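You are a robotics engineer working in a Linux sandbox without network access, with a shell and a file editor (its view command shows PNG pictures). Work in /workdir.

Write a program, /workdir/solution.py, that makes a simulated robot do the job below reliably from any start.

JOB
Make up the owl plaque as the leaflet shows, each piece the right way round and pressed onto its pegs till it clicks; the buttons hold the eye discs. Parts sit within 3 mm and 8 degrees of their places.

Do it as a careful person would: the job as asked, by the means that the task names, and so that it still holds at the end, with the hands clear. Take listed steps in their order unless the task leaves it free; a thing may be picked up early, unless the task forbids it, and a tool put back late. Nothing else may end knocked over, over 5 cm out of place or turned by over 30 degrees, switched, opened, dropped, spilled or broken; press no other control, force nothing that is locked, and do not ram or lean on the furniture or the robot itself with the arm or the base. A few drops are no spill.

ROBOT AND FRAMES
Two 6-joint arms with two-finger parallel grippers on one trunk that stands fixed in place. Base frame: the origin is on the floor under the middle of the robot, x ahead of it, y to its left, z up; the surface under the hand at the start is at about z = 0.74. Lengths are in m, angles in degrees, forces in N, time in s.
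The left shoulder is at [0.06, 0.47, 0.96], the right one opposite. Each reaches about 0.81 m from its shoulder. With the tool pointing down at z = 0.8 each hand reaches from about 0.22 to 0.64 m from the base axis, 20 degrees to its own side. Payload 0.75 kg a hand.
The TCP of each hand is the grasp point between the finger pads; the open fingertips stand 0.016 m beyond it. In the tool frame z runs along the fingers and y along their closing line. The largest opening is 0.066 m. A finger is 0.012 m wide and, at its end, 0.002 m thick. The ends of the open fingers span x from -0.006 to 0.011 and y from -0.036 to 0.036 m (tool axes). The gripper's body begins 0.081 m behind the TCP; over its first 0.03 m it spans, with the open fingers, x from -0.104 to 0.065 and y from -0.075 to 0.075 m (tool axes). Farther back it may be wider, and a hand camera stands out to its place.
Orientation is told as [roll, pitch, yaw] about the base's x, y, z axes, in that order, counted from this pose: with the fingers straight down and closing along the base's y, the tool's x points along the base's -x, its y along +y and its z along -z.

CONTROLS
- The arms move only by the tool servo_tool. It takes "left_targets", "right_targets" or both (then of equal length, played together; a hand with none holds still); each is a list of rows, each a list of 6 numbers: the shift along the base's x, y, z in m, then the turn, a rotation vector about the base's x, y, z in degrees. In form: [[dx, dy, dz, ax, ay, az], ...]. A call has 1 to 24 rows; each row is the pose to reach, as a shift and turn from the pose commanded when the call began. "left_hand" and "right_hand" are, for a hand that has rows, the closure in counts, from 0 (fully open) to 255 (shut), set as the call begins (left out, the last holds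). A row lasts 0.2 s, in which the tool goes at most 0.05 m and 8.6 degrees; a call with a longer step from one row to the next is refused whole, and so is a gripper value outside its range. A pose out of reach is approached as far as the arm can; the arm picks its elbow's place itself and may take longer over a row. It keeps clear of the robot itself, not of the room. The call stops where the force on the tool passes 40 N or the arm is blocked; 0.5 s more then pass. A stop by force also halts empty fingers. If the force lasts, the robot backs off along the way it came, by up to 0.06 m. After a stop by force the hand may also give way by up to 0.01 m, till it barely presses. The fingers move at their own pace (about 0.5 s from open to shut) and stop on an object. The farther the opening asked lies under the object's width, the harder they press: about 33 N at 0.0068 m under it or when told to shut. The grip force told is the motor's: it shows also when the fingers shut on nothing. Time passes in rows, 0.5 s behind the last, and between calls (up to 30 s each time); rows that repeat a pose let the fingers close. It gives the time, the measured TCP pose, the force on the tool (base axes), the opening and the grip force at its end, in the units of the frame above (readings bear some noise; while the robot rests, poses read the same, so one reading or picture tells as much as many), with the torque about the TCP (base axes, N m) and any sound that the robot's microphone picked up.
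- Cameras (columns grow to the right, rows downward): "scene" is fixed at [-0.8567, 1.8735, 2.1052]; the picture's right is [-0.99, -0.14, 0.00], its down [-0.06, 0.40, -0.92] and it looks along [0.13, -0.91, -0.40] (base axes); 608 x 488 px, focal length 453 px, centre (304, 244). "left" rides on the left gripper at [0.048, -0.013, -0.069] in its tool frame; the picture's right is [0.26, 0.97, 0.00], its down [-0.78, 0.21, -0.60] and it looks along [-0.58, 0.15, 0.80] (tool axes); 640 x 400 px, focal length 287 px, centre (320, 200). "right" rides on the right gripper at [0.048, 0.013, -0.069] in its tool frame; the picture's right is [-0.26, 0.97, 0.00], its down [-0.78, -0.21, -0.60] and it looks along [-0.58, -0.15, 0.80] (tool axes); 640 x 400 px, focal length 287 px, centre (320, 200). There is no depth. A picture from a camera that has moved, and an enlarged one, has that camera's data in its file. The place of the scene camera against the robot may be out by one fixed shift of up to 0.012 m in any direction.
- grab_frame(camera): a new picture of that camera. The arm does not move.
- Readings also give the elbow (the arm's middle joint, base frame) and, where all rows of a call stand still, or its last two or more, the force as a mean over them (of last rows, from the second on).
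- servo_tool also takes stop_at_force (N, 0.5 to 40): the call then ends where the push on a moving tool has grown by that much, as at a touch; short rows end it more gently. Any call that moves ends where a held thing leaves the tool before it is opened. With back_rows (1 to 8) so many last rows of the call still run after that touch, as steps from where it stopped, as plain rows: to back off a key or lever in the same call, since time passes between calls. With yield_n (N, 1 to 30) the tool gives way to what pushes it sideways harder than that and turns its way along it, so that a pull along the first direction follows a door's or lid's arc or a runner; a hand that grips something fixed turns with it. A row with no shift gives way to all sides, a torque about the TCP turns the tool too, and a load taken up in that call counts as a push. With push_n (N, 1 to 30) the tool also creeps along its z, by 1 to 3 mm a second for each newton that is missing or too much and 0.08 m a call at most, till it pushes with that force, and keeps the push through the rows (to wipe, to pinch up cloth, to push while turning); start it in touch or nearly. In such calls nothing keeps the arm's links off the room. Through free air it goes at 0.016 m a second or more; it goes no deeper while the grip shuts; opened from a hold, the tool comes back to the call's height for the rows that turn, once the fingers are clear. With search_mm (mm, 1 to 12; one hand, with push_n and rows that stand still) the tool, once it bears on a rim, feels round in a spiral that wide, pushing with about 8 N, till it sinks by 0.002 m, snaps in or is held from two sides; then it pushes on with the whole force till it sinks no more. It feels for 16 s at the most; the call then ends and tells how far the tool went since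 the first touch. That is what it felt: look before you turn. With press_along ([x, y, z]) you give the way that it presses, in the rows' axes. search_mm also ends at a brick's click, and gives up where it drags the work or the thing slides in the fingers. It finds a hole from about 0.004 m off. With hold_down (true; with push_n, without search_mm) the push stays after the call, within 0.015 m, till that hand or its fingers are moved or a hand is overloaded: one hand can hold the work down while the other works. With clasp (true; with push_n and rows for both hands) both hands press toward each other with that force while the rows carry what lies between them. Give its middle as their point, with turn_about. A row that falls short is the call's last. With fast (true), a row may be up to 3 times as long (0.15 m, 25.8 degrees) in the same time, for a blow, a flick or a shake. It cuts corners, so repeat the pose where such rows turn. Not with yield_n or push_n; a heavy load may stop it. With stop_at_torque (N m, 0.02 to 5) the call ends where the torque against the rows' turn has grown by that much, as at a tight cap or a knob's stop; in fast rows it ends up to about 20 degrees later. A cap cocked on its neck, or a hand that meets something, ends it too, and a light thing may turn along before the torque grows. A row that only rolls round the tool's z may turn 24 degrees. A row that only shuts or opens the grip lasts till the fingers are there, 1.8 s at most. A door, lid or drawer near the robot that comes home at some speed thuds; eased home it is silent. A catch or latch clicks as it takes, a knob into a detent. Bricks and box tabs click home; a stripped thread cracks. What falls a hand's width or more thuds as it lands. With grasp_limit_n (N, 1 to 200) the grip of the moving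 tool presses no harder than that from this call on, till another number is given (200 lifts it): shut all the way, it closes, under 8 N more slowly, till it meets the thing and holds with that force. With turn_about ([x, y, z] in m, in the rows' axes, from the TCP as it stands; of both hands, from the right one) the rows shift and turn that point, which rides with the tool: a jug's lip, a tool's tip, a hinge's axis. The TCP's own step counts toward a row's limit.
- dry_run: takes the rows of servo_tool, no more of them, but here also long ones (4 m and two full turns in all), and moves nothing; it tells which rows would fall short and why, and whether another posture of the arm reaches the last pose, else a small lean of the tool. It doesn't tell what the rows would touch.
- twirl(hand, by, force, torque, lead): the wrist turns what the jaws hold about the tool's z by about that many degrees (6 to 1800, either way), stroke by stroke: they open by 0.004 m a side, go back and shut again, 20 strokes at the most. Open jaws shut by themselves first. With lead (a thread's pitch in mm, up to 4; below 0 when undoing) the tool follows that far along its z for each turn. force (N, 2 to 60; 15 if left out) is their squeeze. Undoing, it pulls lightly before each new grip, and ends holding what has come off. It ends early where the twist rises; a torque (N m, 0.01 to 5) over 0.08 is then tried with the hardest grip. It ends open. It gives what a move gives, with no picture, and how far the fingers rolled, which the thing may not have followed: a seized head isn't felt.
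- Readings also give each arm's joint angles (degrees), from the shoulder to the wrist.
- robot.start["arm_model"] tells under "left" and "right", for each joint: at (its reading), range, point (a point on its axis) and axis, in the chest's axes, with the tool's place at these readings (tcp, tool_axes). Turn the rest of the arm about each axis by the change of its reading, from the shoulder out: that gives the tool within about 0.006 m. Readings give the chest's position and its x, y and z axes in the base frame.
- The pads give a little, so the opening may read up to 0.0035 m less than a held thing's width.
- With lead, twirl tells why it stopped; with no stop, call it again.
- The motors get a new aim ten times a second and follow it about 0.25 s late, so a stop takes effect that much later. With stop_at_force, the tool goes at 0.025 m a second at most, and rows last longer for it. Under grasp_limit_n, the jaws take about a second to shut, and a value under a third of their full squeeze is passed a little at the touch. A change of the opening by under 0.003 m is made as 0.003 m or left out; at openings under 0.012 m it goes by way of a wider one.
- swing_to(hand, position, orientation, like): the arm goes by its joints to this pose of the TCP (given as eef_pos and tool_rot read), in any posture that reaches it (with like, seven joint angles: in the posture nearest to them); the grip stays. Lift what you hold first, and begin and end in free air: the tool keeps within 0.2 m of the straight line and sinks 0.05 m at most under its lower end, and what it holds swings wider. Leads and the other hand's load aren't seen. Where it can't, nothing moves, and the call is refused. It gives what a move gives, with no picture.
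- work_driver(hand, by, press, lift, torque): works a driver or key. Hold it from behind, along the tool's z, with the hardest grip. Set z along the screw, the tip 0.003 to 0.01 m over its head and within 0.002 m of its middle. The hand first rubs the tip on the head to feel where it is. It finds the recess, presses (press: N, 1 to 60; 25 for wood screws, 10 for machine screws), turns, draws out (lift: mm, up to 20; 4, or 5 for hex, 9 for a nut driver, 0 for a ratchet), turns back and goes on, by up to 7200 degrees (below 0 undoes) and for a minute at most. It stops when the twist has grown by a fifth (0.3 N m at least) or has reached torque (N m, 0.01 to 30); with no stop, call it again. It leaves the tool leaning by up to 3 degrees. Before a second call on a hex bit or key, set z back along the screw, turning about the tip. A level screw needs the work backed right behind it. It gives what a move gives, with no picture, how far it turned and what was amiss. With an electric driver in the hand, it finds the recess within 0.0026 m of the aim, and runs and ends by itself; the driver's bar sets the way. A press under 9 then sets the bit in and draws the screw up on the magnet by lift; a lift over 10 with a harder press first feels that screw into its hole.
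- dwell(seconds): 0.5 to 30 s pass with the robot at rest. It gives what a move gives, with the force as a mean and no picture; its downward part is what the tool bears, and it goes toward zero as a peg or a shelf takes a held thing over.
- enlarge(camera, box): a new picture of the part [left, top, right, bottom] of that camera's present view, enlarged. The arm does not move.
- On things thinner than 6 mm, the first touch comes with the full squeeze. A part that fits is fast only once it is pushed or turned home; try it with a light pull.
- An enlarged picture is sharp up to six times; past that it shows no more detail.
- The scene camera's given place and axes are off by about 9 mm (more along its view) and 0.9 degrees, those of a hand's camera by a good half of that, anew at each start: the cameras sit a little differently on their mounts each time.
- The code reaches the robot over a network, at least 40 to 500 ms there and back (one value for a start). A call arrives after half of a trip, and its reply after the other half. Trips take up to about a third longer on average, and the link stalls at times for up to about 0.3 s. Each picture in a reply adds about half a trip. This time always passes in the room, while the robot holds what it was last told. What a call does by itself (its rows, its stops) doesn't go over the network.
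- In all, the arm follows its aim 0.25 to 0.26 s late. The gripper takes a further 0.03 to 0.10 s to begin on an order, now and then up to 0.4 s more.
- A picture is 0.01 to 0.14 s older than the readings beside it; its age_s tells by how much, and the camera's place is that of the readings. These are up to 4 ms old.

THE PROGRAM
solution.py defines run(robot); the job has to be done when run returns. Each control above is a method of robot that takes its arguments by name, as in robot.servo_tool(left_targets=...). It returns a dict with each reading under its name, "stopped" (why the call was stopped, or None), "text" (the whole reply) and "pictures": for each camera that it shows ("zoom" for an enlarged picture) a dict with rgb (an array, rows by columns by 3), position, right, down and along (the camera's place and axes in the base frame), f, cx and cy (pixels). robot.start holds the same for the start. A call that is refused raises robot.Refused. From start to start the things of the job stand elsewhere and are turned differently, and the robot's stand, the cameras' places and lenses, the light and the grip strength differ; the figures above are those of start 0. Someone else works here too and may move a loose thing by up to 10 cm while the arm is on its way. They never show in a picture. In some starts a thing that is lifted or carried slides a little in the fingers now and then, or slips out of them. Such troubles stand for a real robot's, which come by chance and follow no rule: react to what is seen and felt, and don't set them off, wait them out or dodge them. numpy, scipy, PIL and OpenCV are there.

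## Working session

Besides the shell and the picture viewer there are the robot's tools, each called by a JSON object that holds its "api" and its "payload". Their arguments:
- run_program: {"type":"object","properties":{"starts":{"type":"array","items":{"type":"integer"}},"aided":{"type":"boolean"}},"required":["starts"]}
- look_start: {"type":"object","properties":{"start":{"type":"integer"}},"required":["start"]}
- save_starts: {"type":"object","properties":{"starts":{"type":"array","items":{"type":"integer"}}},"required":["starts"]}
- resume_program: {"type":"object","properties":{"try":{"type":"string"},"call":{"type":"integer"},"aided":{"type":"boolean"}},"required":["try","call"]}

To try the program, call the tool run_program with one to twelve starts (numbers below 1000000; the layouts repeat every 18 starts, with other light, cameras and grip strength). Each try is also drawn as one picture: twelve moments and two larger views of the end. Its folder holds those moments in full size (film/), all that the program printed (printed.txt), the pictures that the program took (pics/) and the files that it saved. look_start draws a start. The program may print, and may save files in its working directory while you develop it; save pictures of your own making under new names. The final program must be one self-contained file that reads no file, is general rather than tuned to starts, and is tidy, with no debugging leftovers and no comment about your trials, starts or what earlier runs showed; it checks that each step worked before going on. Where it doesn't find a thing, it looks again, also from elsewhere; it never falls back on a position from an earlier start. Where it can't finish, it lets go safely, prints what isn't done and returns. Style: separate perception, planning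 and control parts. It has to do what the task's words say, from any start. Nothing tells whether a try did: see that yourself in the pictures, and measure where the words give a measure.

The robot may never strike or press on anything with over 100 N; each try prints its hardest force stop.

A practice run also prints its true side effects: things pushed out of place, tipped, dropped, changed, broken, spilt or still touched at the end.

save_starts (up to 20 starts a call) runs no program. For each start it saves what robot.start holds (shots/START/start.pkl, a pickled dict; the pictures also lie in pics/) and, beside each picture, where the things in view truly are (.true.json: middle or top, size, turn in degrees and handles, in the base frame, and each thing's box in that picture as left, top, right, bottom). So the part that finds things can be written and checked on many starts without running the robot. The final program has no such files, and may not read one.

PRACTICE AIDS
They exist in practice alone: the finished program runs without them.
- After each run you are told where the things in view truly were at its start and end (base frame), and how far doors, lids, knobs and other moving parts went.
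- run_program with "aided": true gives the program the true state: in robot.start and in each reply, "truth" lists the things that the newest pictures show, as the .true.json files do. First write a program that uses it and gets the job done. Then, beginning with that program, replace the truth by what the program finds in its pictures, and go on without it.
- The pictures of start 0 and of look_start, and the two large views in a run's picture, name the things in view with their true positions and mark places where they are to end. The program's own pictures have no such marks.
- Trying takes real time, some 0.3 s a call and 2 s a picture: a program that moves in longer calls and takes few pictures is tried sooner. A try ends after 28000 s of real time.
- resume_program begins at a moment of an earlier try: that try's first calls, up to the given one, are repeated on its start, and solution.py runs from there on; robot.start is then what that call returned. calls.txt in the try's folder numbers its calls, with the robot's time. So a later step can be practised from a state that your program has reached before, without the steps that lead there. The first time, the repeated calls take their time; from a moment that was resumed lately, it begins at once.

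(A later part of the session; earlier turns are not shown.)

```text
truly, at the end (base frame, m): owl back board middle [0.508, -0.111, 0.753], turned -83.0 degrees; eye disc middle [0.566, -0.135, 0.754], turned 51.0 degrees; eye disc middle [0.559, -0.074, 0.754], turned 151.0 degrees; owl perch middle [0.41, -0.122, 0.755], turned -83.0 degrees; owl belly middle [0.47, -0.115, 0.755], turned -83.0 degrees; owl beak middle [0.526, -0.109, 0.755], turned -80.0 degrees; owl wing middle [0.472, -0.064, 0.755], turned -83.0 degrees; owl wing middle [0.484, -0.165, 0.755], turned -83.0 degrees; eye button middle [0.558, -0.074, 0.765], turned -44.0 degrees; eye button middle [0.566, -0.135, 0.765], turned 67.0 degrees; pink mailer right inner wall middle [0.315, 0.476, 0.741], turned to 0.0 degrees (shut 90.0, open 0.0); bead box middle [0.288, 0.385, 0.749], turned -82.0 degrees; pink mailer right wall top middle [0.315, 0.51, 0.741], turned to 0.0 degrees (shut 90.0, open 0.0); pink mailer right outer wall middle [0.315, 0.545, 0.741], turned to -0.0 degrees (shut 90.0, open 0.0); pink mailer right front ear middle [0.226, 0.554, 0.741], turned to -0.0 degrees (shut 90.0, open 0.0); ribbon reel middle [0.438, 0.435, 0.749], turned -110.0 degrees
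truly, parts that move: pink mailer right inner wall turns from 90 (shut) to 0 (open) degrees: 0 at the start, 0 to 0 on the way, 0 at the end; pink mailer right wall top turns from 90 (shut) to 0 (open) degrees: 0 at the start, 0 to 0 on the way, 0 at the end; pink mailer right outer wall turns from 90 (shut) to 0 (open) degrees: -0 at the start, -0 to -0 on the way, -0 at the end; pink mailer right front ear turns from 90 (shut) to 0 (open) degrees: -0 at the start, -0 to -0 on the way, -0 at the end; pink mailer right back ear turns from 90 (shut) to 0 (open) degrees: 0 at the start, 0 to 0 on the way, 0 at the end; pink mailer right lid wing turns from 90 (shut) to 0 (open) degrees: 0 at the start, 0 to 0 on the way, 0 at the end; pink mailer front wall turns from 90 (shut) to 0 (open) degrees: 0 at the start, 0 to 0 on the way, 0 at the end; pink mailer tuck flap turns from 90 (shut) to 0 (open) degrees: -0 at the start, -0 to -0 on the way, -0 at the end
ear 10 moved [ 0.32 -0.35 -1.7   0.1  -0.08  0.01] F [ 3.4  2.9 13.4]
[598] bear 0 moved [ 0.12 -0.33 -1.21  0.03 -0.07  0.06] F [-1.5 -0.9  3.7]
[599] === MOVE eye button right tilt 24 rock 0.0 cost 1.96  clock 671.8
[601] grip 0.04 -> 0.04 0.1
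[602] piece eye button (0.5813 -0.3334 0.7400 yaw 173.1 tilt 0.0) seen 0.86 agr 0.73 tipz 55.7
[604] piece eye button (0.5823 -0.3328 0.7400 yaw 171.5 tilt 0.0) seen 0.84 agr 0.72 tipz 21.0
[609] piece eye button (0.5827 -0.3325 0.7400 yaw 171.1 tilt 0.0) seen 0.86 agr 0.77 tipz 5.3
[610] grip 0 -> 0.0246 32.0
[615] held True [ 1.23 -1.2   0.21  0.14  0.05 -0.  ] 
[615] board True (0.5041 -0.1238 0.7400 yaw 5.0 tilt 0.0) seen 0.28 agr 0.98 tipz 50.4
[617] held True [ 1.27 -1.22  0.25  0.07 -0.07  0.  ] 
[617] board True (0.5043 -0.1237 0.7400 yaw 5.0 tilt 0.0) seen 0.28 agr 0.97 tipz 37.7
[624] sink to 7.4 off [-1.7  -2.   -7.38 -0.44  0.37 -0.05] F [-9.5 -5.5 10.7]
[627] held True [ 1.27 -1.22  0.25  0.07 -0.08  0.  ] 
[627] board True (0.5041 -0.1237 0.7400 yaw 5.0 tilt 0.0) seen 0.28 agr 0.97 tipz 36.3
[634] sink to 7.1 off [-2.43 -2.09 -7.13 -0.56  0.56  0.29] F [4.1 2.4 8.5]
[637] held True [ 1.27 -1.23  0.26  0.05 -0.09  0.  ] 
[637] board True (0.5043 -0.1239 0.7400 yaw 5.0 tilt 0.0) seen 0.28 agr 0.97 tipz 35.9
[644] sink to 7.1 off [-2.53 -1.76 -7.1  -0.46  0.62  0.09] F [ 1.2 -0.2  6.3]
[647] held True [ 1.27 -1.22  0.26  0.05 -0.1   0.  ] 
[647] board True (0.5043 -0.1236 0.7400 yaw 5.0 tilt 0.0) seen 0.28 agr 0.97 tipz 36.5
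[653] sink to 11.0 off [ -1.35  -0.87 -11.01  -0.34   0.61  -0.02] F [-3.3 -2.5  2.1]
[656] held True [ 1.25 -1.2   0.23  0.12 -0.02 -0.  ] 
[656] board True (0.5041 -0.1238 0.7400 yaw 5.0 tilt 0.0) seen 0.27 agr 0.98 tipz 53.1
[658] held True [ 1.27 -1.21  0.25  0.07 -0.07  0.  ] 
[658] board True (0.5043 -0.1237 0.7400 yaw 5.0 tilt 0.0) seen 0.27 agr 0.98 tipz 43.6
[665] sink to 1.6 off [ 1.55 -0.09 -1.63  0.23 -0.41 -0.15] F [-8.9 -6.   7.2]
[665] THREADED eye button bias [-2.39  0.17 -0.41 -0.19  0.43  0.15]
[666] grip 0.0336 -> 0.0336 0.1
[668] board True (0.5037 -0.1243 0.7400 yaw 4.9 tilt 0.0) seen 0.27 agr 0.98 tipz 47.2
[668] seated eye button True
[669] grip 0 -> 0.0 24.6
[674] sink to 5.2 off [-1.05 -0.36 -5.25 -0.16  0.37 -0.11] F [-5.3 -3.5  3.9]
  [675] servo_tool stopped=None ['heard: snap']
[675] bear 10 moved [-0.16 -0.2  -1.71  0.01 -0.03 -0.11] F [ 2.2  0.5 10.2]
[676] bear 0 moved [-0.38 -0.28 -1.31 -0.02  0.04 -0.08] F [-1.3 -0.7  2.3]
The owl plaque is made up.

start 7: the program ran to its end; ended at 640 s after 515 calls; force stops 0; side effects: none; picture: runs/029_start7/film.png
truly, at the start (base frame, m): owl back board middle [0.375, -0.07, 0.753], turned -86.0 degrees; eye disc middle [0.582, 0.22, 0.745], turned 133.0 degrees; eye disc middle [0.422, -0.252, 0.745], turned 5.0 degrees; owl perch middle [0.272, -0.339, 0.745], turned 124.0 degrees; owl belly middle [0.376, 0.085, 0.745], turned -24.0 degrees; owl beak middle [0.498, 0.081, 0.745], turned 158.0 degrees; owl wing middle [0.405, 0.177, 0.745], turned 96.0 degrees; owl wing middle [0.433, -0.318, 0.745], turned 104.0 degrees; eye button middle [0.36, -0.295, 0.745], turned -95.0 degrees; eye button middle [0.479, -0.242, 0.745], turned -85.0 degrees; owl leaflet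 middle [0.653, -0.098, 0.873], turned -93.0 degrees
truly, at the end (base frame, m): owl back board middle [0.398, -0.119, 0.753], turned -86.0 degrees; eye disc middle [0.45, -0.084, 0.754], turned 110.0 degrees; eye disc middle [0.455, -0.147, 0.754], turned -11.0 degrees; owl perch middle [0.3, -0.126, 0.755], turned -86.0 degrees; owl belly middle [0.36, -0.122, 0.755], turned -86.0 degrees; owl beak middle [0.416, -0.118, 0.755], turned -83.0 degrees; owl wing middle [0.372, -0.172, 0.755], turned -86.0 degrees; owl wing middle [0.364, -0.07, 0.755], turned -86.0 degrees; eye button middle [0.451, -0.084, 0.765], turned -58.0 degrees; eye button middle [0.455, -0.146, 0.765], turned -67.0 degrees; bead box middle [0.238, 0.435, 0.749], turned -82.0 degrees; pink mailer right inner wall middle [0.265, 0.526, 0.741], turned to 0.0 degrees (shut 90.0, open 0.0); ribbon reel middle [0.388, 0.485, 0.749], turned -110.0 degrees; pink mailer right wall top middle [0.265, 0.56, 0.741], turned to 0.0 degrees (shut 90.0, open 0.0); pink mailer right outer wall middle [0.265, 0.595, 0.741], turned to -0.0 degrees (shut 90.0, open 0.0); pink mailer right back ear middle [0.354, 0.604, 0.741], turned to 0.0 degrees (shut 90.0, open 0.0)
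truly, parts that move: pink mailer right inner wall turns from 90 (shut) to 0 (open) degrees: 0 at the start, 0 to 0 on the way, 0 at the end; pink mailer right wall top turns from 90 (shut) to 0 (open) degrees: 0 at the start, 0 to 0 on the way, 0 at the end; pink mailer right outer wall turns from 90 (shut) to 0 (open) degrees: -0 at the start, -0 to -0 on the way, -0 at the end; pink mailer right back ear turns from 90 (shut) to 0 (open) degrees: 0 at the start, 0 to 0 on the way, 0 at the end; pink mailer right lid wing turns from 90 (shut) to 0 (open) degrees: 0 at the start, 0 to 0 on the way, 0 at the end; pink mailer right front ear turns from 90 (shut) to 0 (open) degrees: -0 at the start, -0 to -0 on the way, -0 at the end
utton (0.4763 -0.2442 0.7400 yaw 29.9 tilt 0.0) seen 0.97 agr 0.93 tipz 53.3
[440] piece eye button (0.4777 -0.2435 0.7400 yaw 26.3 tilt 0.0) seen 0.93 agr 0.86 tipz 18.5
[444] piece eye button (0.4777 -0.2434 0.7400 yaw 26.2 tilt 0.0) seen 0.86 agr 0.90 tipz 2.9
[445] grip 0 -> 0.0246 33.2
[448] held True [ 0.49 -0.14  0.02  0.18  0.13 -0.  ] 
[448] board True (0.3870 -0.1228 0.7400 yaw 3.9 tilt 0.0) seen 0.13 agr 1.00 tipz 51.3
[450] held True [ 0.49 -0.11  0.02  0.19  0.11  0.  ] 
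[450] board True (0.3869 -0.1228 0.7400 yaw 3.9 tilt 0.0) seen 0.12 agr 0.99 tipz 38.9
[460] sink to 3.1 off [-0.84 -1.22 -3.13 -0.07  0.26 -0.  ] F [-4.6 -2.8  7.9]
[460] THREADED eye button bias [ 1.02  1.18  1.12  0.05 -0.27  0.  ]
[461] grip 0.0336 -> 0.0336 0.1
[463] board True (0.3869 -0.1226 0.7400 yaw 4.1 tilt 0.0) seen 0.18 agr 0.98 tipz 46.9
[463] seated eye button True
[464] grip 0 -> 0.0 25.3
[471] sink to 3.0 off [-0.31 -0.95 -2.99  0.01  0.06  0.1 ] F [-3.2 -2.3  8.5]
  [472] servo_tool stopped=None ['heard: snap']
[472] bear 10 moved [-0.09 -0.01 -1.11 -0.05  0.09  0.04] F [-6.7 -6.1 15.6]
[473] bear 0 moved [-0.06 -0.03 -0.89 -0.15  0.2   0.04] F [-5.4 -4.8  6.4]
[474] === MOVE eye button right tilt 0 rock 0.0 cost 0.06  clock 596.7
[476] grip 0.04 -> 0.0399 0.0
[477] piece eye button (0.3576 -0.2982 0.7400 yaw 29.5 tilt 0.0) seen 1.00 agr 0.92 tipz 54.1
[479] piece eye button (0.3588 -0.2972 0.7400 yaw 26.3 tilt 0.0) seen 0.99 agr 0.89 tipz 18.2
[482] piece eye button (0.3588 -0.2971 0.7400 yaw 26.2 tilt 0.0) seen 0.96 agr 0.87 tipz 2.2
[483] grip 0 -> 0.025 32.9
[486] held True [ 0.4  -0.13 -0.04  0.09  0.3   0.  ] 
[486] board True (0.3862 -0.1232 0.7400 yaw 4.0 tilt 0.0) seen 0.18 agr 0.97 tipz 45.3
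[488] held True [ 0.4  -0.14 -0.04  0.06  0.28 -0.  ] 
[488] board True (0.3862 -0.1232 0.7400 yaw 4.1 tilt 0.0) seen 0.17 agr 0.96 tipz 37.2
[498] sink to 2.1 off [-1.74 -0.72 -2.11 -0.06  0.34 -0.1 ] F [-0.9 -2.3  8.3]
[498] THREADED eye button bias [ 1.9   0.6   0.11  0.03 -0.34  0.1 ]
[499] grip 0.034 -> 0.0338 0.0
[501] board True (0.3869 -0.1231 0.7400 yaw 4.0 tilt 0.0) seen 0.25 agr 0.96 tipz 44.6
[501] seated eye button True
[502] grip 0 -> 0.0 26.0
[510] sink to 2.8 off [-2.76 -0.3  -2.78 -0.2   0.37  0.28] F [-5.  -4.8  5. ]
  [511] servo_tool stopped=None ['heard: snap']
[511] bear 10 moved [ 0.49  0.1  -1.28 -0.11  0.06  0.04] F [-10.2  -9.5  14.6]
[512] bear 0 moved [ 0.69  0.21 -1.09 -0.09  0.04  0.04] F [-4.9 -5.5  5.1]
The owl plaque is made up.

start 8: the program ran to its end; ended at 612 s after 449 calls; force stops 0; side effects: none; picture: runs/029_start8/film.png
truly, at the start (base frame, m): owl back board middle [0.446, -0.03, 0.753], turned -90.0 degrees; eye disc middle [0.464, -0.165, 0.745], turned -123.0 degrees; eye disc middle [0.493, -0.353, 0.745], turned 168.0 degrees; owl perch middle [0.344, -0.245, 0.745], turned -51.0 degrees; owl belly middle [0.358, 0.123, 0.745], turned -49.0 degrees; owl beak middle [0.382, 0.248, 0.745], turned -25.0 degrees; owl wing middle [0.474, 0.195, 0.745], turned 21.0 degrees; owl wing middle [0.421, -0.375, 0.745], turned -7.0 degrees; eye button middle [0.372, -0.146, 0.745], turned -70.0 degrees; eye button middle [0.444, -0.271, 0.745], turned -12.0 degrees; owl leaflet middle [0.703, -0.086, 0.873], turned -97.0 degrees
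truly, at the end (base frame, m): owl back board middle [0.447, -0.024, 0.753], turned -88.0 degrees; eye disc middle [0.501, 0.009, 0.754], turned -1.0 degrees; eye disc middle [0.503, -0.054, 0.754], turned 12.0 degrees; owl perch middle [0.348, -0.027, 0.755], turned -88.0 degrees; owl belly middle [0.408, -0.025, 0.755], turned -88.0 degrees; owl beak middle [0.465, -0.024, 0.755], turned -89.0 degrees; owl wing middle [0.415, 0.026, 0.755], turned -89.0 degrees; owl wing middle [0.418, -0.076, 0.755], turned -89.0 degrees; eye button middle [0.502, -0.054, 0.765], turned 93.0 degrees; bead box middle [0.288, 0.485, 0.749], turned -82.0 degrees; pink mailer right inner wall middle [0.316, 0.576, 0.741], turned to 0.0 degrees (shut 90.0, open 0.0); ribbon reel middle [0.438, 0.535, 0.749], turned -110.0 degrees; pink mailer right wall top middle [0.316, 0.61, 0.741], turned to 0.0 degrees (shut 90.0, open 0.0); pink mailer right outer wall middle [0.316, 0.645, 0.741], turned to -0.0 degrees (shut 90.0, open 0.0); pink mailer right front ear middle [0.226, 0.654, 0.741], turned to -0.0 degrees (shut 90.0, open 0.0); pink mailer right back ear middle [0.405, 0.654, 0.741], turned to 0.0 degrees (shut 90.0, open 0.0)
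truly, parts that move: pink mailer right inner wall turns from 90 (shut) to 0 (open) degrees: 0 at the start, 0 to 0 on the way, 0 at the end; pink mailer right wall top turns from 90 (shut) to 0 (open) degrees: 0 at the start, 0 to 0 on the way, 0 at the end; pink mailer right outer wall turns from 90 (shut) to 0 (open) degrees: -0 at the start, -0 to -0 on the way, -0 at the end; pink mailer right front ear turns from 90 (shut) to 0 (open) degrees: -0 at the start, -0 to -0 on the way, -0 at the end; pink mailer right back ear turns from 90 (shut) to 0 (open) degrees: 0 at the start, 0 to 0 on the way, 0 at the end; pink mailer right lid wing turns from 90 (shut) to 0 (open) degrees: 0 at the start, 0 to 0 on the way, 0 at the end
[361] bear 10 moved [ 0.09  0.37 -1.4   0.04 -0.05  0.07] F [ 1.2  1.7 11.5]
[362] bear 0 moved [ 0.19  0.09 -0.7  -0.05 -0.02  0.05] F [1.9 2.4 1.2]
[363] === MOVE eye button right tilt 24 rock 0.0 cost 2.17  clock 514.0
[366] grip 0.04 -> 0.04 0.1
[367] piece eye button (0.4420 -0.2713 0.7400 yaw 37.3 tilt 0.0) seen 1.00 agr 0.94 tipz 54.3
[369] piece eye button (0.4420 -0.2715 0.7400 yaw 37.3 tilt 0.0) seen 0.87 agr 0.95 tipz 20.9
[372] piece eye button (0.4419 -0.2714 0.7400 yaw 37.3 tilt 0.0) seen 0.91 agr 0.96 tipz 4.7
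[373] grip 0 -> 0.0248 33.3
[377] held True [ 0.42 -0.23 -0.12  0.29  0.18  0.  ] 
[377] board True (0.4371 -0.0237 0.7400 yaw 1.7 tilt 0.0) seen 0.30 agr 0.97 tipz 52.2
[379] held True [ 0.42 -0.24 -0.1   0.28  0.18  0.  ] 
[379] board True (0.4372 -0.0238 0.7400 yaw 1.7 tilt 0.0) seen 0.28 agr 0.97 tipz 39.6
[388] sink to 9.3 off [-1.64 -1.56 -9.28 -0.35  0.44 -0.03] F [-4.2 -4.6  7.5]
[391] held True [ 0.42 -0.23 -0.1   0.27  0.15  0.  ] 
[391] board True (0.4367 -0.0242 0.7400 yaw 1.6 tilt 0.0) seen 0.29 agr 0.97 tipz 38.2
[399] sink to 8.9 off [-1.9  -2.03 -8.95 -0.59  0.6   0.03] F [-2.1 -2.6  6.2]
[402] held True [ 0.42 -0.23 -0.1   0.28  0.15  0.  ] 
[402] board True (0.4368 -0.0245 0.7400 yaw 1.5 tilt 0.0) seen 0.29 agr 0.97 tipz 36.4
[411] sink to 9.1 off [-0.81 -0.67 -9.08 -0.14  0.28  0.13] F [-6.9 -7.   6. ]
[414] held True [ 0.41 -0.23 -0.1   0.28  0.16  0.  ] 
[414] board True (0.4372 -0.0242 0.7400 yaw 1.6 tilt 0.0) seen 0.29 agr 0.97 tipz 38.9
[422] sink to 9.4 off [-2.16 -1.28 -9.35 -0.29  0.39  0.18] F [-4.8 -5.1  8.3]
[425] held True [ 0.42 -0.24 -0.1   0.26  0.15  0.  ] 
[425] board True (0.4372 -0.0246 0.7400 yaw 1.6 tilt 0.0) seen 0.29 agr 0.97 tipz 50.3
[427] held True [ 0.42 -0.24 -0.09  0.28  0.14  0.  ] 
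[427] board True (0.4372 -0.0245 0.7400 yaw 1.6 tilt 0.0) seen 0.29 agr 0.97 tipz 42.7
[434] sink to 3.3 off [-0.19 -0.13 -3.26  0.04 -0.01 -0.01] F [-8.3 -7.8  6. ]
[434] THREADED eye button bias [-0.51  0.12  1.26 -0.03  0.02  0.01]
[435] grip 0.0338 -> 0.0338 0.0
[437] board True (0.4374 -0.0243 0.7400 yaw 1.7 tilt 0.0) seen 0.29 agr 0.97 tipz 47.0
[437] seated eye button True
[438] grip 0 -> 0.0 25.6
[444] sink to 3.8 off [-0.25 -1.23 -3.8  -0.3   0.06 -0.12] F [-2.7 -3.6  7.6]
  [445] servo_tool stopped=None ['heard: snap']
[445] bear 10 moved [-0.01  0.06 -1.4  -0.05 -0.02 -0.08] F [-2.1 -2.6 14.1]
[446] bear 0 moved [-0.34 -0.13 -0.88 -0.21  0.12  0.02] F [ -8.8 -10.1   2.5]
The owl plaque is made up.

start 9: the program ran to its end; ended at 637 s after 482 calls; force stops 0; side effects: none; picture: runs/029_start9/film.png
truly, at the start (base frame, m): owl back board middle [0.339, -0.002, 0.753], turned -100.0 degrees; eye disc middle [0.446, 0.148, 0.745], turned 40.0 degrees; eye disc middle [0.321, -0.2, 0.745], turned 151.0 degrees; owl perch middle [0.279, -0.312, 0.745], turned -163.0 degrees; owl belly middle [0.326, 0.211, 0.745], turned 97.0 degrees; owl beak middle [0.39, 0.307, 0.745], turned 162.0 degrees; owl wing middle [0.458, 0.215, 0.745], turned 90.0 degrees; owl wing middle [0.518, -0.246, 0.745], turned 98.0 degrees; eye button middle [0.498, 0.022, 0.745], turned -17.0 degrees; eye button middle [0.539, -0.171, 0.745], turned -142.0 degrees; owl leaflet middle [0.626, 0.118, 0.873], turned -90.0 degrees
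truly, at the end (base frame, m): owl back board middle [0.37, 0.004, 0.753], turned -102.0 degrees; eye disc middle [0.43, 0.022, 0.754], turned -67.0 degrees; eye disc middle [0.416, -0.038, 0.754], turned 164.0 degrees; owl perch middle [0.273, 0.024, 0.755], turned -102.0 degrees; owl belly middle [0.332, 0.012, 0.755], turned -102.0 degrees; owl beak middle [0.387, 0.0, 0.755], turned -102.0 degrees; owl wing middle [0.351, 0.06, 0.755], turned -102.0 degrees; owl wing middle [0.329, -0.04, 0.755], turned -102.0 degrees; eye button middle [0.43, 0.023, 0.765], turned -31.0 degrees; eye button middle [0.417, -0.038, 0.765], turned 159.0 degrees; ribbon reel middle [0.338, 0.585, 0.749], turned -110.0 degrees; bead box middle [0.188, 0.535, 0.749], turned -82.0 degrees; pink mailer right inner wall middle [0.216, 0.626, 0.741], turned to 0.0 degrees (shut 90.0, open 0.0); pink mailer right wall top middle [0.216, 0.66, 0.741], turned to 0.0 degrees (shut 90.0, open 0.0); pink mailer right back ear middle [0.305, 0.704, 0.741], turned to 0.0 degrees (shut 90.0, open 0.0); pink mailer right outer wall middle [0.216, 0.695, 0.741], turned to -0.0 degrees (shut 90.0, open 0.0)
truly, parts that move: pink mailer right inner wall turns from 90 (shut) to 0 (open) degrees: 0 at the start, 0 to 0 on the way, 0 at the end; pink mailer right wall top turns from 90 (shut) to 0 (open) degrees: 0 at the start, 0 to 0 on the way, 0 at the end; pink mailer right back ear turns from 90 (shut) to 0 (open) degrees: 0 at the start, 0 to 0 on the way, 0 at the end; pink mailer right outer wall turns from 90 (shut) to 0 (open) degrees: -0 at the start, -0 to -0 on the way, -0 at the end; pink mailer right lid wing turns from 90 (shut) to 0 (open) degrees: 0 at the start, 0 to 0 on the way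, 0 at the end
ilt 0.0)
[405] fallen []
[407] board True (0.3632 0.0004 0.7400 yaw -13.6 tilt 0.0) seen 0.09 agr 1.00 tipz 249.4
[409] board True (0.3632 0.0003 0.7400 yaw -13.6 tilt 0.0) seen 0.04 agr 0.99 tipz 216.9
[411] board True (0.3631 0.0002 0.7400 yaw -13.6 tilt 0.0) seen 0.37 agr 0.98 tipz 264.9
[411] stock [] leaflet (0.5400 0.1160 0.7400 yaw -0.5 tilt 0.0)
[414] board True (0.3630 0.0002 0.7400 yaw -13.6 tilt 0.0) seen 0.14 agr 1.00 tipz 239.1
[416] board False (0.3630 0.0002 0.7400 yaw -13.6 tilt 0.0)  tipz 221.9
[418] board True (0.3630 0.0002 0.7400 yaw -13.6 tilt 0.0) seen 0.31 agr 1.00 tipz 263.7
[418] stock [('eye button', '(0.6194 -0.2221 0.7400 yaw 0.0 tilt 0.0)')] leaflet (0.5400 0.1160 0.7400 yaw -0.5 tilt 0.0)
[418] === MOVE eye button right tilt 16 rock 0.0 cost 1.07  clock None
[421] grip 0.04 -> 0.0398 0.0
[422] piece eye button (0.6169 -0.2225 0.7400 yaw -123.5 tilt 0.0) seen 0.97 agr 0.86 tipz 50.6
[425] piece eye button (0.6170 -0.2226 0.7400 yaw -129.1 tilt 0.0) seen 0.95 agr 0.88 tipz 18.4
[430] piece eye button (0.6170 -0.2225 0.7400 yaw -127.4 tilt 0.0) seen 1.00 agr 0.73 tipz 2.7
[431] grip 0 -> 0.0246 33.6
[436] held True [-0.26 -0.4   0.15 -0.08 -0.35  0.  ] 
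[436] board True (0.3629 0.0002 0.7400 yaw -13.6 tilt 0.0) seen 0.27 agr 0.99 tipz 55.3
[438] held True [-0.29 -0.36  0.13 -0.04 -0.33  0.  ] 
[438] board True (0.3627 0.0001 0.7400 yaw -13.6 tilt 0.0) seen 0.25 agr 0.97 tipz 39.3
[446] sink to 8.5 off [-1.81 -2.84 -8.52 -0.73  0.63 -0.11] F [-1.  -1.3 11.5]
[449] held True [-0.38 -0.36  0.08 -0.01 -0.1   0.  ] 
[449] board True (0.3640 0.0013 0.7400 yaw -13.2 tilt 0.0) seen 0.26 agr 0.98 tipz 37.9
[457] sink to 8.1 off [-1.66 -1.22 -8.08 -0.41  0.41 -0.19] F [-6.3 -8.8 10.4]
[460] held True [-0.33 -0.31  0.11  0.04 -0.19  0.  ] 
[460] board True (0.3639 0.0013 0.7400 yaw -13.2 tilt 0.0) seen 0.25 agr 0.96 tipz 36.5
[468] sink to 2.3 off [-0.09 -0.49 -2.34  0.03  0.23  0.12] F [-6.8 -9.5  4.4]
[468] THREADED eye button bias [ 0.75  0.49  0.37  0.02 -0.24 -0.12]
[469] grip 0.0336 -> 0.0336 0.1
[471] board True (0.3639 0.0014 0.7400 yaw -13.2 tilt 0.0) seen 0.26 agr 0.98 tipz 46.8
[471] seated eye button True
[472] grip 0 -> 0.0 25.7
[477] sink to 4.5 off [-2.32 -1.25 -4.49 -0.47  0.61  0.  ] F [0.  1.1 4.6]
  [478] servo_tool stopped=None ['heard: snap']
[478] bear 10 moved [-0.21 -0.23 -1.29 -0.13  0.02  0.01] F [-0.5 -1.1 13.1]
[479] bear 0 moved [-0.23 -0.42 -0.89 -0.36  0.13 -0.09] F [-5.7 -9.2  2.2]
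The owl plaque is made up.

start 10: the program ran to its end; ended at 571 s after 503 calls; force stops 0; side effects: none; picture: runs/029_start10/film.png
truly, at the start (base frame, m): owl back board middle [0.396, -0.13, 0.753], turned -90.0 degrees; eye disc middle [0.453, 0.073, 0.745], turned -121.0 degrees; eye disc middle [0.288, -0.436, 0.745], turned -31.0 degrees; owl perch middle [0.479, -0.372, 0.745], turned -171.0 degrees; owl wing middle [0.586, 0.149, 0.745], turned 143.0 degrees; owl wing middle [0.29, -0.267, 0.745], turned 110.0 degrees; eye button middle [0.393, -0.26, 0.745], turned 82.0 degrees; eye button middle [0.471, -0.251, 0.745], turned 61.0 degrees; owl leaflet middle [0.682, -0.13, 0.873], turned -90.0 degrees
truly, at the end (base frame, m): owl back board middle [0.403, -0.127, 0.753], turned -90.0 degrees; eye disc middle [0.458, -0.158, 0.754], turned 177.0 degrees; eye disc middle [0.458, -0.096, 0.754], turned -47.0 degrees; owl perch middle [0.305, -0.127, 0.755], turned -90.0 degrees; owl belly middle [0.365, -0.127, 0.755], turned -90.0 degrees; owl beak middle [0.421, -0.127, 0.755], turned -90.0 degrees; owl wing middle [0.373, -0.178, 0.755], turned -90.0 degrees; owl wing middle [0.373, -0.076, 0.755], turned -91.0 degrees; eye button middle [0.458, -0.158, 0.765], turned 95.0 degrees; eye button middle [0.458, -0.096, 0.765], turned 16.0 degrees; pink mailer right inner wall middle [0.266, 0.476, 0.741], turned to 0.0 degrees (shut 90.0, open 0.0); pink mailer right wall top middle [0.266, 0.51, 0.741], turned to 0.0 degrees (shut 90.0, open 0.0); bead box middle [0.238, 0.385, 0.749], turned -82.0 degrees; ribbon reel middle [0.388, 0.435, 0.749], turned -110.0 degrees; pink mailer right outer wall middle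 [0.266, 0.545, 0.741], turned to -0.0 degrees (shut 90.0, open 0.0); pink mailer right back ear middle [0.355, 0.554, 0.741], turned to 0.0 degrees (shut 90.0, open 0.0)
truly, parts that move: pink mailer right inner wall turns from 90 (shut) to 0 (open) degrees: 0 at the start, 0 to 0 on the way, 0 at the end; pink mailer right wall top turns from 90 (shut) to 0 (open) degrees: 0 at the start, 0 to 0 on the way, 0 at the end; pink mailer right outer wall turns from 90 (shut) to 0 (open) degrees: -0 at the start, -0 to -0 on the way, -0 at the end; pink mailer right back ear turns from 90 (shut) to 0 (open) degrees: 0 at the start, 0 to 0 on the way, 0 at the end; pink mailer right lid wing turns from 90 (shut) to 0 (open) degrees: 0 at the start, 0 to 0 on the way, 0 at the end; pink mailer right front ear turns from 90 (shut) to 0 (open) degrees: -0 at the start, -0 to -0 on the way, -0 at the end; pink mailer lid turns from 90 (shut) to 0 (open) degrees: -0 at the start, -0 to -0 on the way, -0 at the end; pink mailer back wall turns from 90 (shut) to 0 (open) degrees: -0 at the start, -0 to -0 on the way, -0 at the end
419] sink to 3.7 off [-1.04 -0.43 -3.74 -0.18  0.42  0.  ] F [-2.6 -2.1  4.5]
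[419] THREADED eye button bias [ 1.18  0.48  1.71  0.18 -0.42 -0.  ]
[420] grip 0.0339 -> 0.0339 0.0
[422] board True (0.3955 -0.1251 0.7400 yaw 0.6 tilt 0.0) seen 0.19 agr 0.95 tipz 46.3
[422] seated eye button True
[423] grip 0 -> 0.0 26.0
[428] sink to 4.2 off [-0.49  0.47 -4.24  0.    0.04  0.22] F [-6.2 -5.2  4.6]
  [429] servo_tool stopped=None ['heard: snap']
[429] bear 10 moved [-0.69 -0.21 -1.29 -0.01  0.03  0.01] F [ 6.3  4.9 12.6]
[430] bear 0 moved [-1.1  -0.42 -1.2  -0.07  0.1   0.01] F [7.5 6.1 4.1]
[431] === MOVE eye button right tilt 0 rock 0.0 cost 0.12  clock 509.9
[433] grip 0.04 -> 0.04 0.0
[434] piece eye button (0.4737 -0.2491 0.7400 yaw 28.0 tilt 0.0) seen 0.96 agr 0.94 tipz 51.2
[438] piece eye button (0.4740 -0.2490 0.7400 yaw 22.5 tilt 0.0) seen 0.93 agr 0.94 tipz 15.8
[443] piece eye button (0.4741 -0.2490 0.7400 yaw 22.8 tilt 0.0) seen 0.86 agr 0.89 tipz 1.4
[444] grip 0 -> 0.0244 33.1
[447] held True [ 0.57 -0.33  0.09 -0.11 -0.11  0.  ] 
[447] board True (0.3953 -0.1253 0.7400 yaw 0.3 tilt 0.0) seen 0.13 agr 0.97 tipz 49.7
[449] held True [ 0.64 -0.31  0.11 -0.06 -0.38  0.  ] 
[449] board True (0.3953 -0.1253 0.7400 yaw 0.2 tilt 0.0) seen 0.14 agr 0.97 tipz 33.8
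[458] sink to 8.7 off [-1.28 -1.75 -8.69 -0.38  0.32  0.03] F [-0.4 -0.9 11.1]
[461] held True [ 0.6  -0.33  0.11 -0.13 -0.23  0.  ] 
[461] board True (0.3951 -0.1254 0.7400 yaw 0.2 tilt 0.0) seen 0.13 agr 0.99 tipz 35.8
[468] sink to 9.1 off [-2.83 -2.61 -9.08 -0.46  0.61 -0.03] F [-7.  -7.1  8.4]
[471] held True [ 0.62 -0.33  0.12 -0.11 -0.27  0.  ] 
[471] board True (0.3950 -0.1255 0.7400 yaw 0.3 tilt 0.0) seen 0.13 agr 0.98 tipz 36.6
[478] sink to 8.8 off [-1.23 -1.25 -8.85 -0.49  0.32 -0.26] F [-8.2 -7.4  7.8]
[481] held True [ 0.61 -0.31  0.11 -0.1  -0.24  0.  ] 
[481] board True (0.3948 -0.1259 0.7400 yaw 0.3 tilt 0.0) seen 0.13 agr 0.98 tipz 36.2
[491] sink to 3.1 off [-0.72  1.12 -3.07  0.14  0.15  0.12] F [-6.1 -5.9  3.6]
[491] THREADED eye button bias [ 0.76 -0.46  1.06 -0.14 -0.15 -0.12]
[492] grip 0.0334 -> 0.0334 0.1
[494] board True (0.3950 -0.1255 0.7400 yaw 0.3 tilt 0.0) seen 0.18 agr 0.99 tipz 50.0
[494] seated eye button True
[495] grip 0 -> 0.0 22.8
  [500] servo_tool stopped=None ['heard: snap']
[500] sink to 3.0 off [-1.65 -0.92 -2.96 -0.33  0.46  0.02] F [ 0.1 -0.9  6.6]
[501] bear 0 moved [ 0.18  0.18 -0.07  0.18 -0.07  0.07] F [5.9 5.2 6.9]
The owl plaque is made up.

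start 11: the program ran to its end; ended at 742 s after 595 calls; force stops 0; side effects: none; picture: runs/029_start11/film.png
truly, at the start (base frame, m): owl back board middle [0.41, -0.027, 0.753], turned 105.0 degrees; eye disc middle [0.581, -0.229, 0.745], turned 80.0 degrees; eye disc middle [0.326, -0.25, 0.745], turned -157.0 degrees; owl perch middle [0.382, -0.376, 0.745], turned 50.0 degrees; owl belly middle [0.484, 0.208, 0.745], turned 84.0 degrees; owl beak middle [0.397, 0.23, 0.745], turned 127.0 degrees; owl wing middle [0.566, 0.145, 0.745], turned 13.0 degrees; owl wing middle [0.486, -0.288, 0.745], turned -159.0 degrees; eye button middle [0.585, -0.091, 0.745], turned -30.0 degrees; eye button middle [0.411, -0.259, 0.745], turned -84.0 degrees; bead box middle [0.288, 0.435, 0.749], turned -82.0 degrees
truly, at the end (base frame, m): owl back board middle [0.411, -0.04, 0.753], turned 106.0 degrees; owl perch middle [0.506, -0.014, 0.755], turned 106.0 degrees; owl belly middle [0.448, -0.03, 0.755], turned 106.0 degrees; owl beak middle [0.394, -0.045, 0.755], turned 106.0 degrees; owl wing middle [0.427, 0.017, 0.755], turned 106.0 degrees; owl wing middle [0.454, -0.081, 0.755], turned 106.0 degrees; bead box middle [0.288, 0.435, 0.749], turned -82.0 degrees; pink mailer right inner wall middle [0.316, 0.526, 0.741], turned to 0.0 degrees (shut 90.0, open 0.0); pink mailer right wall top middle [0.316, 0.56, 0.741], turned to 0.0 degrees (shut 90.0, open 0.0); ribbon reel middle [0.438, 0.485, 0.749], turned -110.0 degrees; pink mailer right outer wall middle [0.316, 0.595, 0.741], turned to -0.0 degrees (shut 90.0, open 0.0); pink mailer right front ear middle [0.226, 0.604, 0.741], turned to -0.0 degrees (shut 90.0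, open 0.0); pink mailer right back ear middle [0.405, 0.604, 0.741], turned to 0.0 degrees (shut 90.0, open 0.0); pink mailer right lid wing middle [0.496, 0.615, 0.741], turned to 0.0 degrees (shut 90.0, open 0.0); pink mailer middle [0.316, 0.72, 0.741], turned -90.0 degrees; pink mailer front wall middle [0.225, 0.72, 0.741], turned to 0.0 degrees (shut 90.0, open 0.0)
truly, parts that move: pink mailer right inner wall turns from 90 (shut) to 0 (open) degrees: 0 at the start, 0 to 0 on the way, 0 at the end; pink mailer right wall top turns from 90 (shut) to 0 (open) degrees: 0 at the start, 0 to 0 on the way, 0 at the end; pink mailer right outer wall turns from 90 (shut) to 0 (open) degrees: -0 at the start, -0 to -0 on the way, -0 at the end; pink mailer right front ear turns from 90 (shut) to 0 (open) degrees: -0 at the start, -0 to -0 on the way, -0 at the end; pink mailer right back ear turns from 90 (shut) to 0 (open) degrees: 0 at the start, 0 to 0 on the way, 0 at the end; pink mailer right lid wing turns from 90 (shut) to 0 (open) degrees: 0 at the start, 0 to 0 on the way, 0 at the end; pink mailer front wall turns from 90 (shut) to 0 (open) degrees: 0 at the start, 0 to 0 on the way, 0 at the end; pink mailer back wall turns from 90 (shut) to 0 (open) degrees: -0 at the start, -0 to -0 on the way, -0 at the end
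-0.2605 0.7400 yaw 48.5 tilt 0.0) seen 0.97 agr 0.97 tipz 53.8
[532] piece eye button (0.4093 -0.2599 0.7400 yaw 46.4 tilt 0.0) seen 0.86 agr 0.90 tipz 16.7
[534] piece eye button (0.4096 -0.2597 0.7400 yaw 45.8 tilt 0.0) seen 0.86 agr 0.87 tipz 1.3
[535] grip 0 -> 0.025 32.8
[538] held True [ 2.8  -0.35  0.19  0.02  0.12 -0.  ] 
[538] board True (0.4172 -0.0391 0.7400 yaw -164.5 tilt 0.0) seen 0.28 agr 0.96 tipz 44.9
[540] held True [ 2.83 -0.33  0.21  0.03 -0.03  0.  ] 
[540] board True (0.4172 -0.0390 0.7400 yaw -164.5 tilt 0.0) seen 0.25 agr 0.94 tipz 35.0
[547] sink to 3.3 off [-0.65 -0.39 -3.28 -0.2   0.24  0.07] F [-6.3 -8.5  5.6]
[547] THREADED eye button bias [-0.82 -0.24  1.27 -0.13  0.28 -0.07]
[548] grip 0.034 -> 0.0338 0.0
[550] board True (0.4170 -0.0395 0.7400 yaw -164.4 tilt 0.0) seen 0.30 agr 0.95 tipz 46.8
[550] seated eye button True
[551] grip 0 -> 0.0 25.7
[556] sink to 3.7 off [-1.56 -0.74 -3.7  -0.13  0.04  0.  ] F [-4.9 -8.3  6.6]
  [557] servo_tool stopped=None ['heard: snap']
[557] bear 10 moved [-0.09  0.31 -0.7  -0.23  0.16  0.11] F [-5.6 -7.9 12.5]
[558] bear 0 moved [ 0.2   0.61 -0.6  -0.14  0.09  0.11] F [1.9 2.8 6. ]
[559] === MOVE eye button right tilt 24 rock 0.0 cost 2.12  clock 691.6
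[562] grip 0.04 -> 0.04 0.0
[563] piece eye button (0.5851 -0.0917 0.7400 yaw -165.4 tilt 0.0) seen 1.00 agr 0.92 tipz 53.9
[566] piece eye button (0.5848 -0.0918 0.7400 yaw -167.0 tilt 0.0) seen 1.00 agr 0.87 tipz 18.0
[568] piece eye button (0.5847 -0.0917 0.7400 yaw -168.8 tilt 0.0) seen 1.00 agr 0.89 tipz 4.3
[569] grip 0 -> 0.0247 32.7
[573] held True [ 0.29 -0.32  0.06  0.12  0.02  0.  ] 
[573] board True (0.4177 -0.0385 0.7400 yaw -164.3 tilt 0.0) seen 0.28 agr 0.96 tipz 54.5
[575] held True [ 0.28 -0.31  0.04  0.16  0.06  0.  ] 
[575] board True (0.4175 -0.0385 0.7400 yaw -164.3 tilt 0.0) seen 0.24 agr 0.95 tipz 40.8
[583] sink to 3.2 off [-0.11 -0.07 -3.21 -0.06 -0.1   0.14] F [-1.5 -3.1  9.8]
[583] THREADED eye button bias [-0.11 -0.08  1.23 -0.08 -0.08 -0.14]
[584] grip 0.0337 -> 0.0338 0.5
[586] board True (0.4177 -0.0387 0.7400 yaw -164.4 tilt 0.0) seen 0.27 agr 0.95 tipz 47.0
[586] seated eye button True
[587] grip 0 -> 0.0 25.3
[591] sink to 4.2 off [ 0.04 -0.43 -4.22 -0.29  0.13 -0.04] F [-6.1 -6.   7.7]
  [592] servo_tool stopped=None ['heard: snap']
[592] bear 10 moved [-0.2   0.   -1.3  -0.1   0.28 -0.11] F [-4.5 -4.5 12.5]
[593] bear 0 moved [-0.11 -0.01 -1.1  -0.05  0.38 -0.2 ] F [3.2 3.  3.4]
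The owl plaque is made up.

start 14: the program ran to its end; ended at 711 s after 536 calls; force stops 0; side effects: none; picture: runs/029_start14/film.png
truly, at the start (base frame, m): owl back board middle [0.416, 0.055, 0.753], turned -86.0 degrees; eye disc middle [0.354, 0.331, 0.745], turned 165.0 degrees; eye disc middle [0.337, -0.251, 0.745], turned -29.0 degrees; owl perch middle [0.409, -0.124, 0.745], turned 83.0 degrees; owl belly middle [0.595, 0.348, 0.745], turned 154.0 degrees; owl beak middle [0.396, 0.245, 0.745], turned 152.0 degrees; owl wing middle [0.472, 0.211, 0.745], turned 14.0 degrees; owl wing middle [0.661, -0.226, 0.745], turned 73.0 degrees; eye button middle [0.491, -0.138, 0.745], turned -112.0 degrees; eye button middle [0.481, -0.207, 0.745], turned -6.0 degrees; owl leaflet middle [0.682, 0.07, 0.873], turned -90.0 degrees
truly, at the end (base frame, m): owl back board middle [0.425, 0.045, 0.753], turned -88.0 degrees; eye disc middle [0.479, 0.078, 0.754], turned -17.0 degrees; eye disc middle [0.481, 0.016, 0.754], turned 172.0 degrees; owl perch middle [0.327, 0.042, 0.755], turned -88.0 degrees; owl belly middle [0.387, 0.044, 0.755], turned -88.0 degrees; owl beak middle [0.444, 0.045, 0.755], turned -86.0 degrees; owl wing middle [0.393, 0.095, 0.755], turned -88.0 degrees; owl wing middle [0.397, -0.007, 0.755], turned -88.0 degrees; eye button middle [0.479, 0.078, 0.765], turned -68.0 degrees; bead box middle [0.238, 0.585, 0.749], turned -82.0 degrees; ribbon reel middle [0.388, 0.635, 0.749], turned -110.0 degrees; pink mailer right inner wall middle [0.266, 0.676, 0.741], turned to 0.0 degrees (shut 90.0, open 0.0); pink mailer right wall top middle [0.266, 0.71, 0.741], turned to 0.0 degrees (shut 90.0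, open 0.0); brass reel pin middle [0.433, -0.729, 0.777], turned 90.0 degrees; large cotton reel middle [0.353, -0.745, 0.761], turned 90.0 degrees; large cotton reel middle [0.268, -0.75, 0.761], turned 90.0 degrees
truly, parts that move: pink mailer right inner wall turns from 90 (shut) to 0 (open) degrees: 0 at the start, 0 to 0 on the way, 0 at the end; pink mailer right wall top turns from 90 (shut) to 0 (open) degrees: 0 at the start, 0 to 0 on the way, 0 at the end; pink mailer right outer wall turns from 90 (shut) to 0 (open) degrees: -0 at the start, -0 to -0 on the way, -0 at the end; pink mailer right back ear turns from 90 (shut) to 0 (open) degrees: 0 at the start, 0 to 0 on the way, 0 at the end; pink mailer right front ear turns from 90 (shut) to 0 (open) degrees: -0 at the start, -0 to -0 on the way, -0 at the end; pink mailer right lid wing turns from 90 (shut) to 0 (open) degrees: 0 at the start, 0 to 0 on the way, 0 at the end
 51.0
[463] grip 0.066 -> 0.0661 0.1
[465] board True (0.4157 0.0428 0.7400 yaw 1.9 tilt 0.0) seen 0.07 agr 1.00 tipz 141.7
[468] board False (0.4157 0.0428 0.7400 yaw 1.9 tilt 0.0)  tipz 83.7
[471] board True (0.4154 0.0422 0.7400 yaw 1.9 tilt 0.0) seen 0.35 agr 0.97 tipz 102.0
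[473] board False (0.4154 0.0422 0.7400 yaw 1.9 tilt 0.0)  tipz 61.9
[473] stock [('eye button', '(0.4927 -0.1268 0.7400 yaw 0.0 tilt 0.0)')] leaflet (0.5920 0.0680 0.7400 yaw -0.5 tilt 0.0)
[473] === MOVE eye button right tilt 0 rock 0.0 cost 2.57 RELAY (0.2900 -0.0400 0.7400 yaw 60.0 tilt 0.0) clock None
[475] grip 0.04 -> 0.04 0.0
[476] piece eye button (0.4925 -0.1268 0.7400 yaw 139.3 tilt 0.0) seen 1.00 agr 0.76 tipz 48.8
[478] piece eye button (0.4927 -0.1269 0.7400 yaw 140.1 tilt 0.0) seen 0.96 agr 0.78 tipz 16.5
[482] piece eye button (0.4927 -0.1269 0.7400 yaw 139.3 tilt 0.0) seen 0.90 agr 0.88 tipz 1.2
[483] grip 0 -> 0.0245 33.2
[486] held True [-0.86 -0.45 -0.01 -0.1  -0.41  0.  ] 
[486] board True (0.4158 0.0421 0.7400 yaw 1.8 tilt 0.0) seen 0.03 agr 0.69 tipz 50.7
[490] sink to 0.2 off [-0.23  0.29 -0.25  0.19 -0.17  0.12] F [-2.4 -4.1  4.8]
[491] grip 0.0335 -> 0.0335 0.1
[492] === MOVE eye button left tilt -8 rock 0.0 cost 0.34  clock 659.8
[497] grip 0.04 -> 0.04 0.1
[498] piece eye button (0.2892 -0.0410 0.7400 yaw -71.8 tilt 0.0) seen 0.90 agr 0.95 tipz 37.5
[502] piece eye button (0.2895 -0.0418 0.7400 yaw -64.7 tilt 0.0) seen 0.93 agr 0.88 tipz 17.0
[505] piece eye button (0.2897 -0.0419 0.7400 yaw -65.2 tilt 0.0) seen 0.96 agr 0.82 tipz 4.0
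[506] grip 0 -> 0.0248 33.5
[509] held True [ 1.15  0.27  0.08 -0.08 -0.01 -0.  ] 
[509] board True (0.4167 0.0420 0.7400 yaw 1.7 tilt 0.0) seen 0.11 agr 0.97 tipz 54.6
[511] held True [ 1.15  0.28  0.09 -0.08 -0.06  0.  ] 
[511] board True (0.4167 0.0420 0.7400 yaw 1.8 tilt 0.0) seen 0.11 agr 0.98 tipz 40.1
[521] sink to 2.9 off [-1.14  0.44 -2.94  0.26  0.28 -0.03] F [ 2.  -2.2  8.3]
[521] THREADED eye button bias [ 1.23 -0.58  0.92 -0.27 -0.27  0.03]
[522] grip 0.0337 -> 0.0337 0.0
[524] board True (0.4166 0.0418 0.7400 yaw 1.6 tilt 0.0) seen 0.16 agr 0.99 tipz 49.4
[524] seated eye button True
[525] grip 0 -> 0.0 25.9
[531] sink to 3.9 off [-1.02  1.65 -3.87  0.38  0.16  0.08] F [-2.3  1.   5.9]
  [532] servo_tool stopped=None ['heard: snap']
[532] bear 10 moved [ 0.3  -0.2  -1.19 -0.06 -0.07  0.  ] F [-6.7  6.1 12.5]
[533] bear 0 moved [ 0.09 -0.09 -0.89  0.06  0.06  0.  ] F [-7.4  7.9  2.1]
The owl plaque is made up.

start 15: the program ran to its end; ended at 327 s after 166 calls; force stops 0; side effects: none; picture: runs/029_start15/film.png
truly, at the start (base frame, m): owl back board middle [0.303, -0.156, 0.753], turned -82.0 degrees; eye disc middle [0.295, 0.139, 0.745], turned 108.0 degrees; eye disc middle [0.372, -0.326, 0.745], turned -37.0 degrees; owl belly middle [0.404, 0.023, 0.745], turned -168.0 degrees; owl beak middle [0.563, 0.084, 0.745], turned 93.0 degrees; owl wing middle [0.285, 0.041, 0.745], turned -79.0 degrees; owl wing middle [0.388, -0.459, 0.745], turned 89.0 degrees; eye button middle [0.375, -0.394, 0.745], turned -40.0 degrees; owl leaflet middle [0.61, -0.19, 0.873], turned -86.0 degrees
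truly, at the end (base frame, m): owl back board middle [0.34, -0.158, 0.753], turned -82.0 degrees; eye disc middle [0.295, 0.139, 0.745], turned 108.0 degrees; eye disc middle [0.372, -0.326, 0.745], turned -37.0 degrees; owl belly middle [0.404, 0.023, 0.745], turned -168.0 degrees; owl beak middle [0.563, 0.084, 0.745], turned 93.0 degrees; owl wing middle [0.285, 0.041, 0.745], turned -79.0 degrees; owl wing middle [0.388, -0.459, 0.745], turned 89.0 degrees; eye button middle [0.375, -0.394, 0.745], turned -40.0 degrees; eye button middle [0.288, -0.45, 0.745], turned 11.0 degrees; ribbon reel middle [0.338, 0.435, 0.749], turned -110.0 degrees; pink mailer right inner wall middle [0.216, 0.476, 0.741], turned to 0.0 degrees (shut 90.0, open 0.0); pink mailer right back ear middle [0.305, 0.554, 0.741], turned to 0.0 degrees (shut 90.0, open 0.0); bead box middle [0.188, 0.385, 0.749], turned -82.0 degrees; pink mailer right outer wall middle [0.216, 0.545, 0.741], turned to -0.0 degrees (shut 90.0, open 0.0); pink mailer right lid wing middle [0.396, 0.565, 0.741], turned to 0.0 degrees (shut 90.0, open 0.0); pink mailer back wall middle [0.306, 0.67, 0.741], turned to -0.0 degrees (shut 90.0, open 0.0)
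truly, parts that move: pink mailer right inner wall turns from 90 (shut) to 0 (open) degrees: 0 at the start, 0 to 0 on the way, 0 at the end; pink mailer right back ear turns from 90 (shut) to 0 (open) degrees: 0 at the start, 0 to 0 on the way, 0 at the end; pink mailer right outer wall turns from 90 (shut) to 0 (open) degrees: -0 at the start, -0 to -0 on the way, -0 at the end; pink mailer right lid wing turns from 90 (shut) to 0 (open) degrees: 0 at the start, 0 to 0 on the way, 0 at the end; pink mailer back wall turns from 90 (shut) to 0 (open) degrees: -0 at the start, -0 to -0 on the way, -0 at the end; pink mailer right wall top turns from 90 (shut) to 0 (open) degrees: 0 at the start, 0 to 0 on the way, 0 at the end; pink mailer lid turns from 90 (shut) to 0 (open) degrees: -0 at the start, -0 to -0 on the way, -0 at the end; pink mailer front wall turns from 90 (shut) to 0 (open) degrees: 0 at the start, 0 to 0 on the way, 0 at the end
aw 11.1 tilt 0.0)'), ('eye disc', '(0.3008 0.1361 0.7400 yaw -0.0 tilt 0.0)'), ('eye disc', '(0.3755 -0.3290 0.7400 yaw 0.0 tilt 0.0)'), ('beak', '(0.5667 0.0842 0.7400 yaw -178.6 tilt 0.0)'), ('eye button', '(0.2907 -0.4531 0.7400 yaw 0.0 tilt 0.0)'), ('wing', '(0.3901 -0.4619 0.7400 yaw 178.3 tilt 0.0)'), ('belly', '(0.4079 0.0197 0.7400 yaw -78.1 tilt 0.0)'), ('eye button', '(0.3780 -0.3976 0.7400 yaw 0.0 tilt 0.0)')]
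Trying again: no loose perch was found.
[127] grip 0.073 -> 0.066 0.1
[130] grip 0.066 -> 0.066 0.1
[132] board True (0.3346 -0.1614 0.7400 yaw 8.2 tilt 0.0) seen 1.00 agr 0.98 tipz 144.9
[134] board True (0.3345 -0.1613 0.7400 yaw 8.2 tilt 0.0) seen 0.14 agr 0.98 tipz 77.5
  [135] servo_tool stopped=None ["right hand out of reach, approached as far as the arm can: row 2 (row 2: the arm would meet the robot's body; short by 0.004 m and 7.0 degrees)"]
Trying again: the right arm was stopped: out of reach.
[136] grip 0.073 -> 0.066 0.1
[139] grip 0.066 -> 0.066 0.0
[141] board True (0.3346 -0.1614 0.7400 yaw 8.3 tilt 0.0) seen 1.00 agr 0.99 tipz 145.3
[143] board True (0.3346 -0.1613 0.7400 yaw 8.2 tilt 0.0) seen 0.15 agr 0.99 tipz 77.3
  [144] servo_tool stopped=None ["right hand out of reach, approached as far as the arm can: row 3 (row 3: the arm would meet the robot's body; short by 0.003 m and 5.0 degrees)"]
Trying again: the right arm was stopped: out of reach.
[145] grip 0.073 -> 0.066 0.1
[148] grip 0.066 -> 0.066 0.1
[150] board True (0.3347 -0.1611 0.7400 yaw 8.3 tilt 0.0) seen 1.00 agr 0.98 tipz 143.5
[152] board True (0.3347 -0.1609 0.7400 yaw 8.2 tilt 0.0) seen 0.15 agr 0.99 tipz 77.8
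  [153] servo_tool stopped=None ["right hand out of reach, approached as far as the arm can: row 3 (row 3: the arm would meet the robot's body; short by 0.002 m and 3.0 degrees)"]
Trying again: the right arm was stopped: out of reach.
[154] grip 0.073 -> 0.066 0.1
[157] grip 0.066 -> 0.066 0.0
[159] board True (0.3344 -0.1613 0.7400 yaw 8.3 tilt 0.0) seen 0.99 agr 0.98 tipz 143.6
[161] board True (0.3345 -0.1611 0.7400 yaw 8.2 tilt 0.0) seen 0.15 agr 0.99 tipz 77.7
  [162] servo_tool stopped=None ["right hand out of reach, approached as far as the arm can: row 3 (row 3: the arm would meet the robot's body; short by 0.003 m and 5.0 degrees)"]
Trying again: the right arm was stopped: out of reach.
Giving up: too many tries have failed.
[163] grip 0.073 -> 0.066 0.1
Not done: perch, belly, beak, wing, wing, eye disc, eye disc, eye button, eye button.
```

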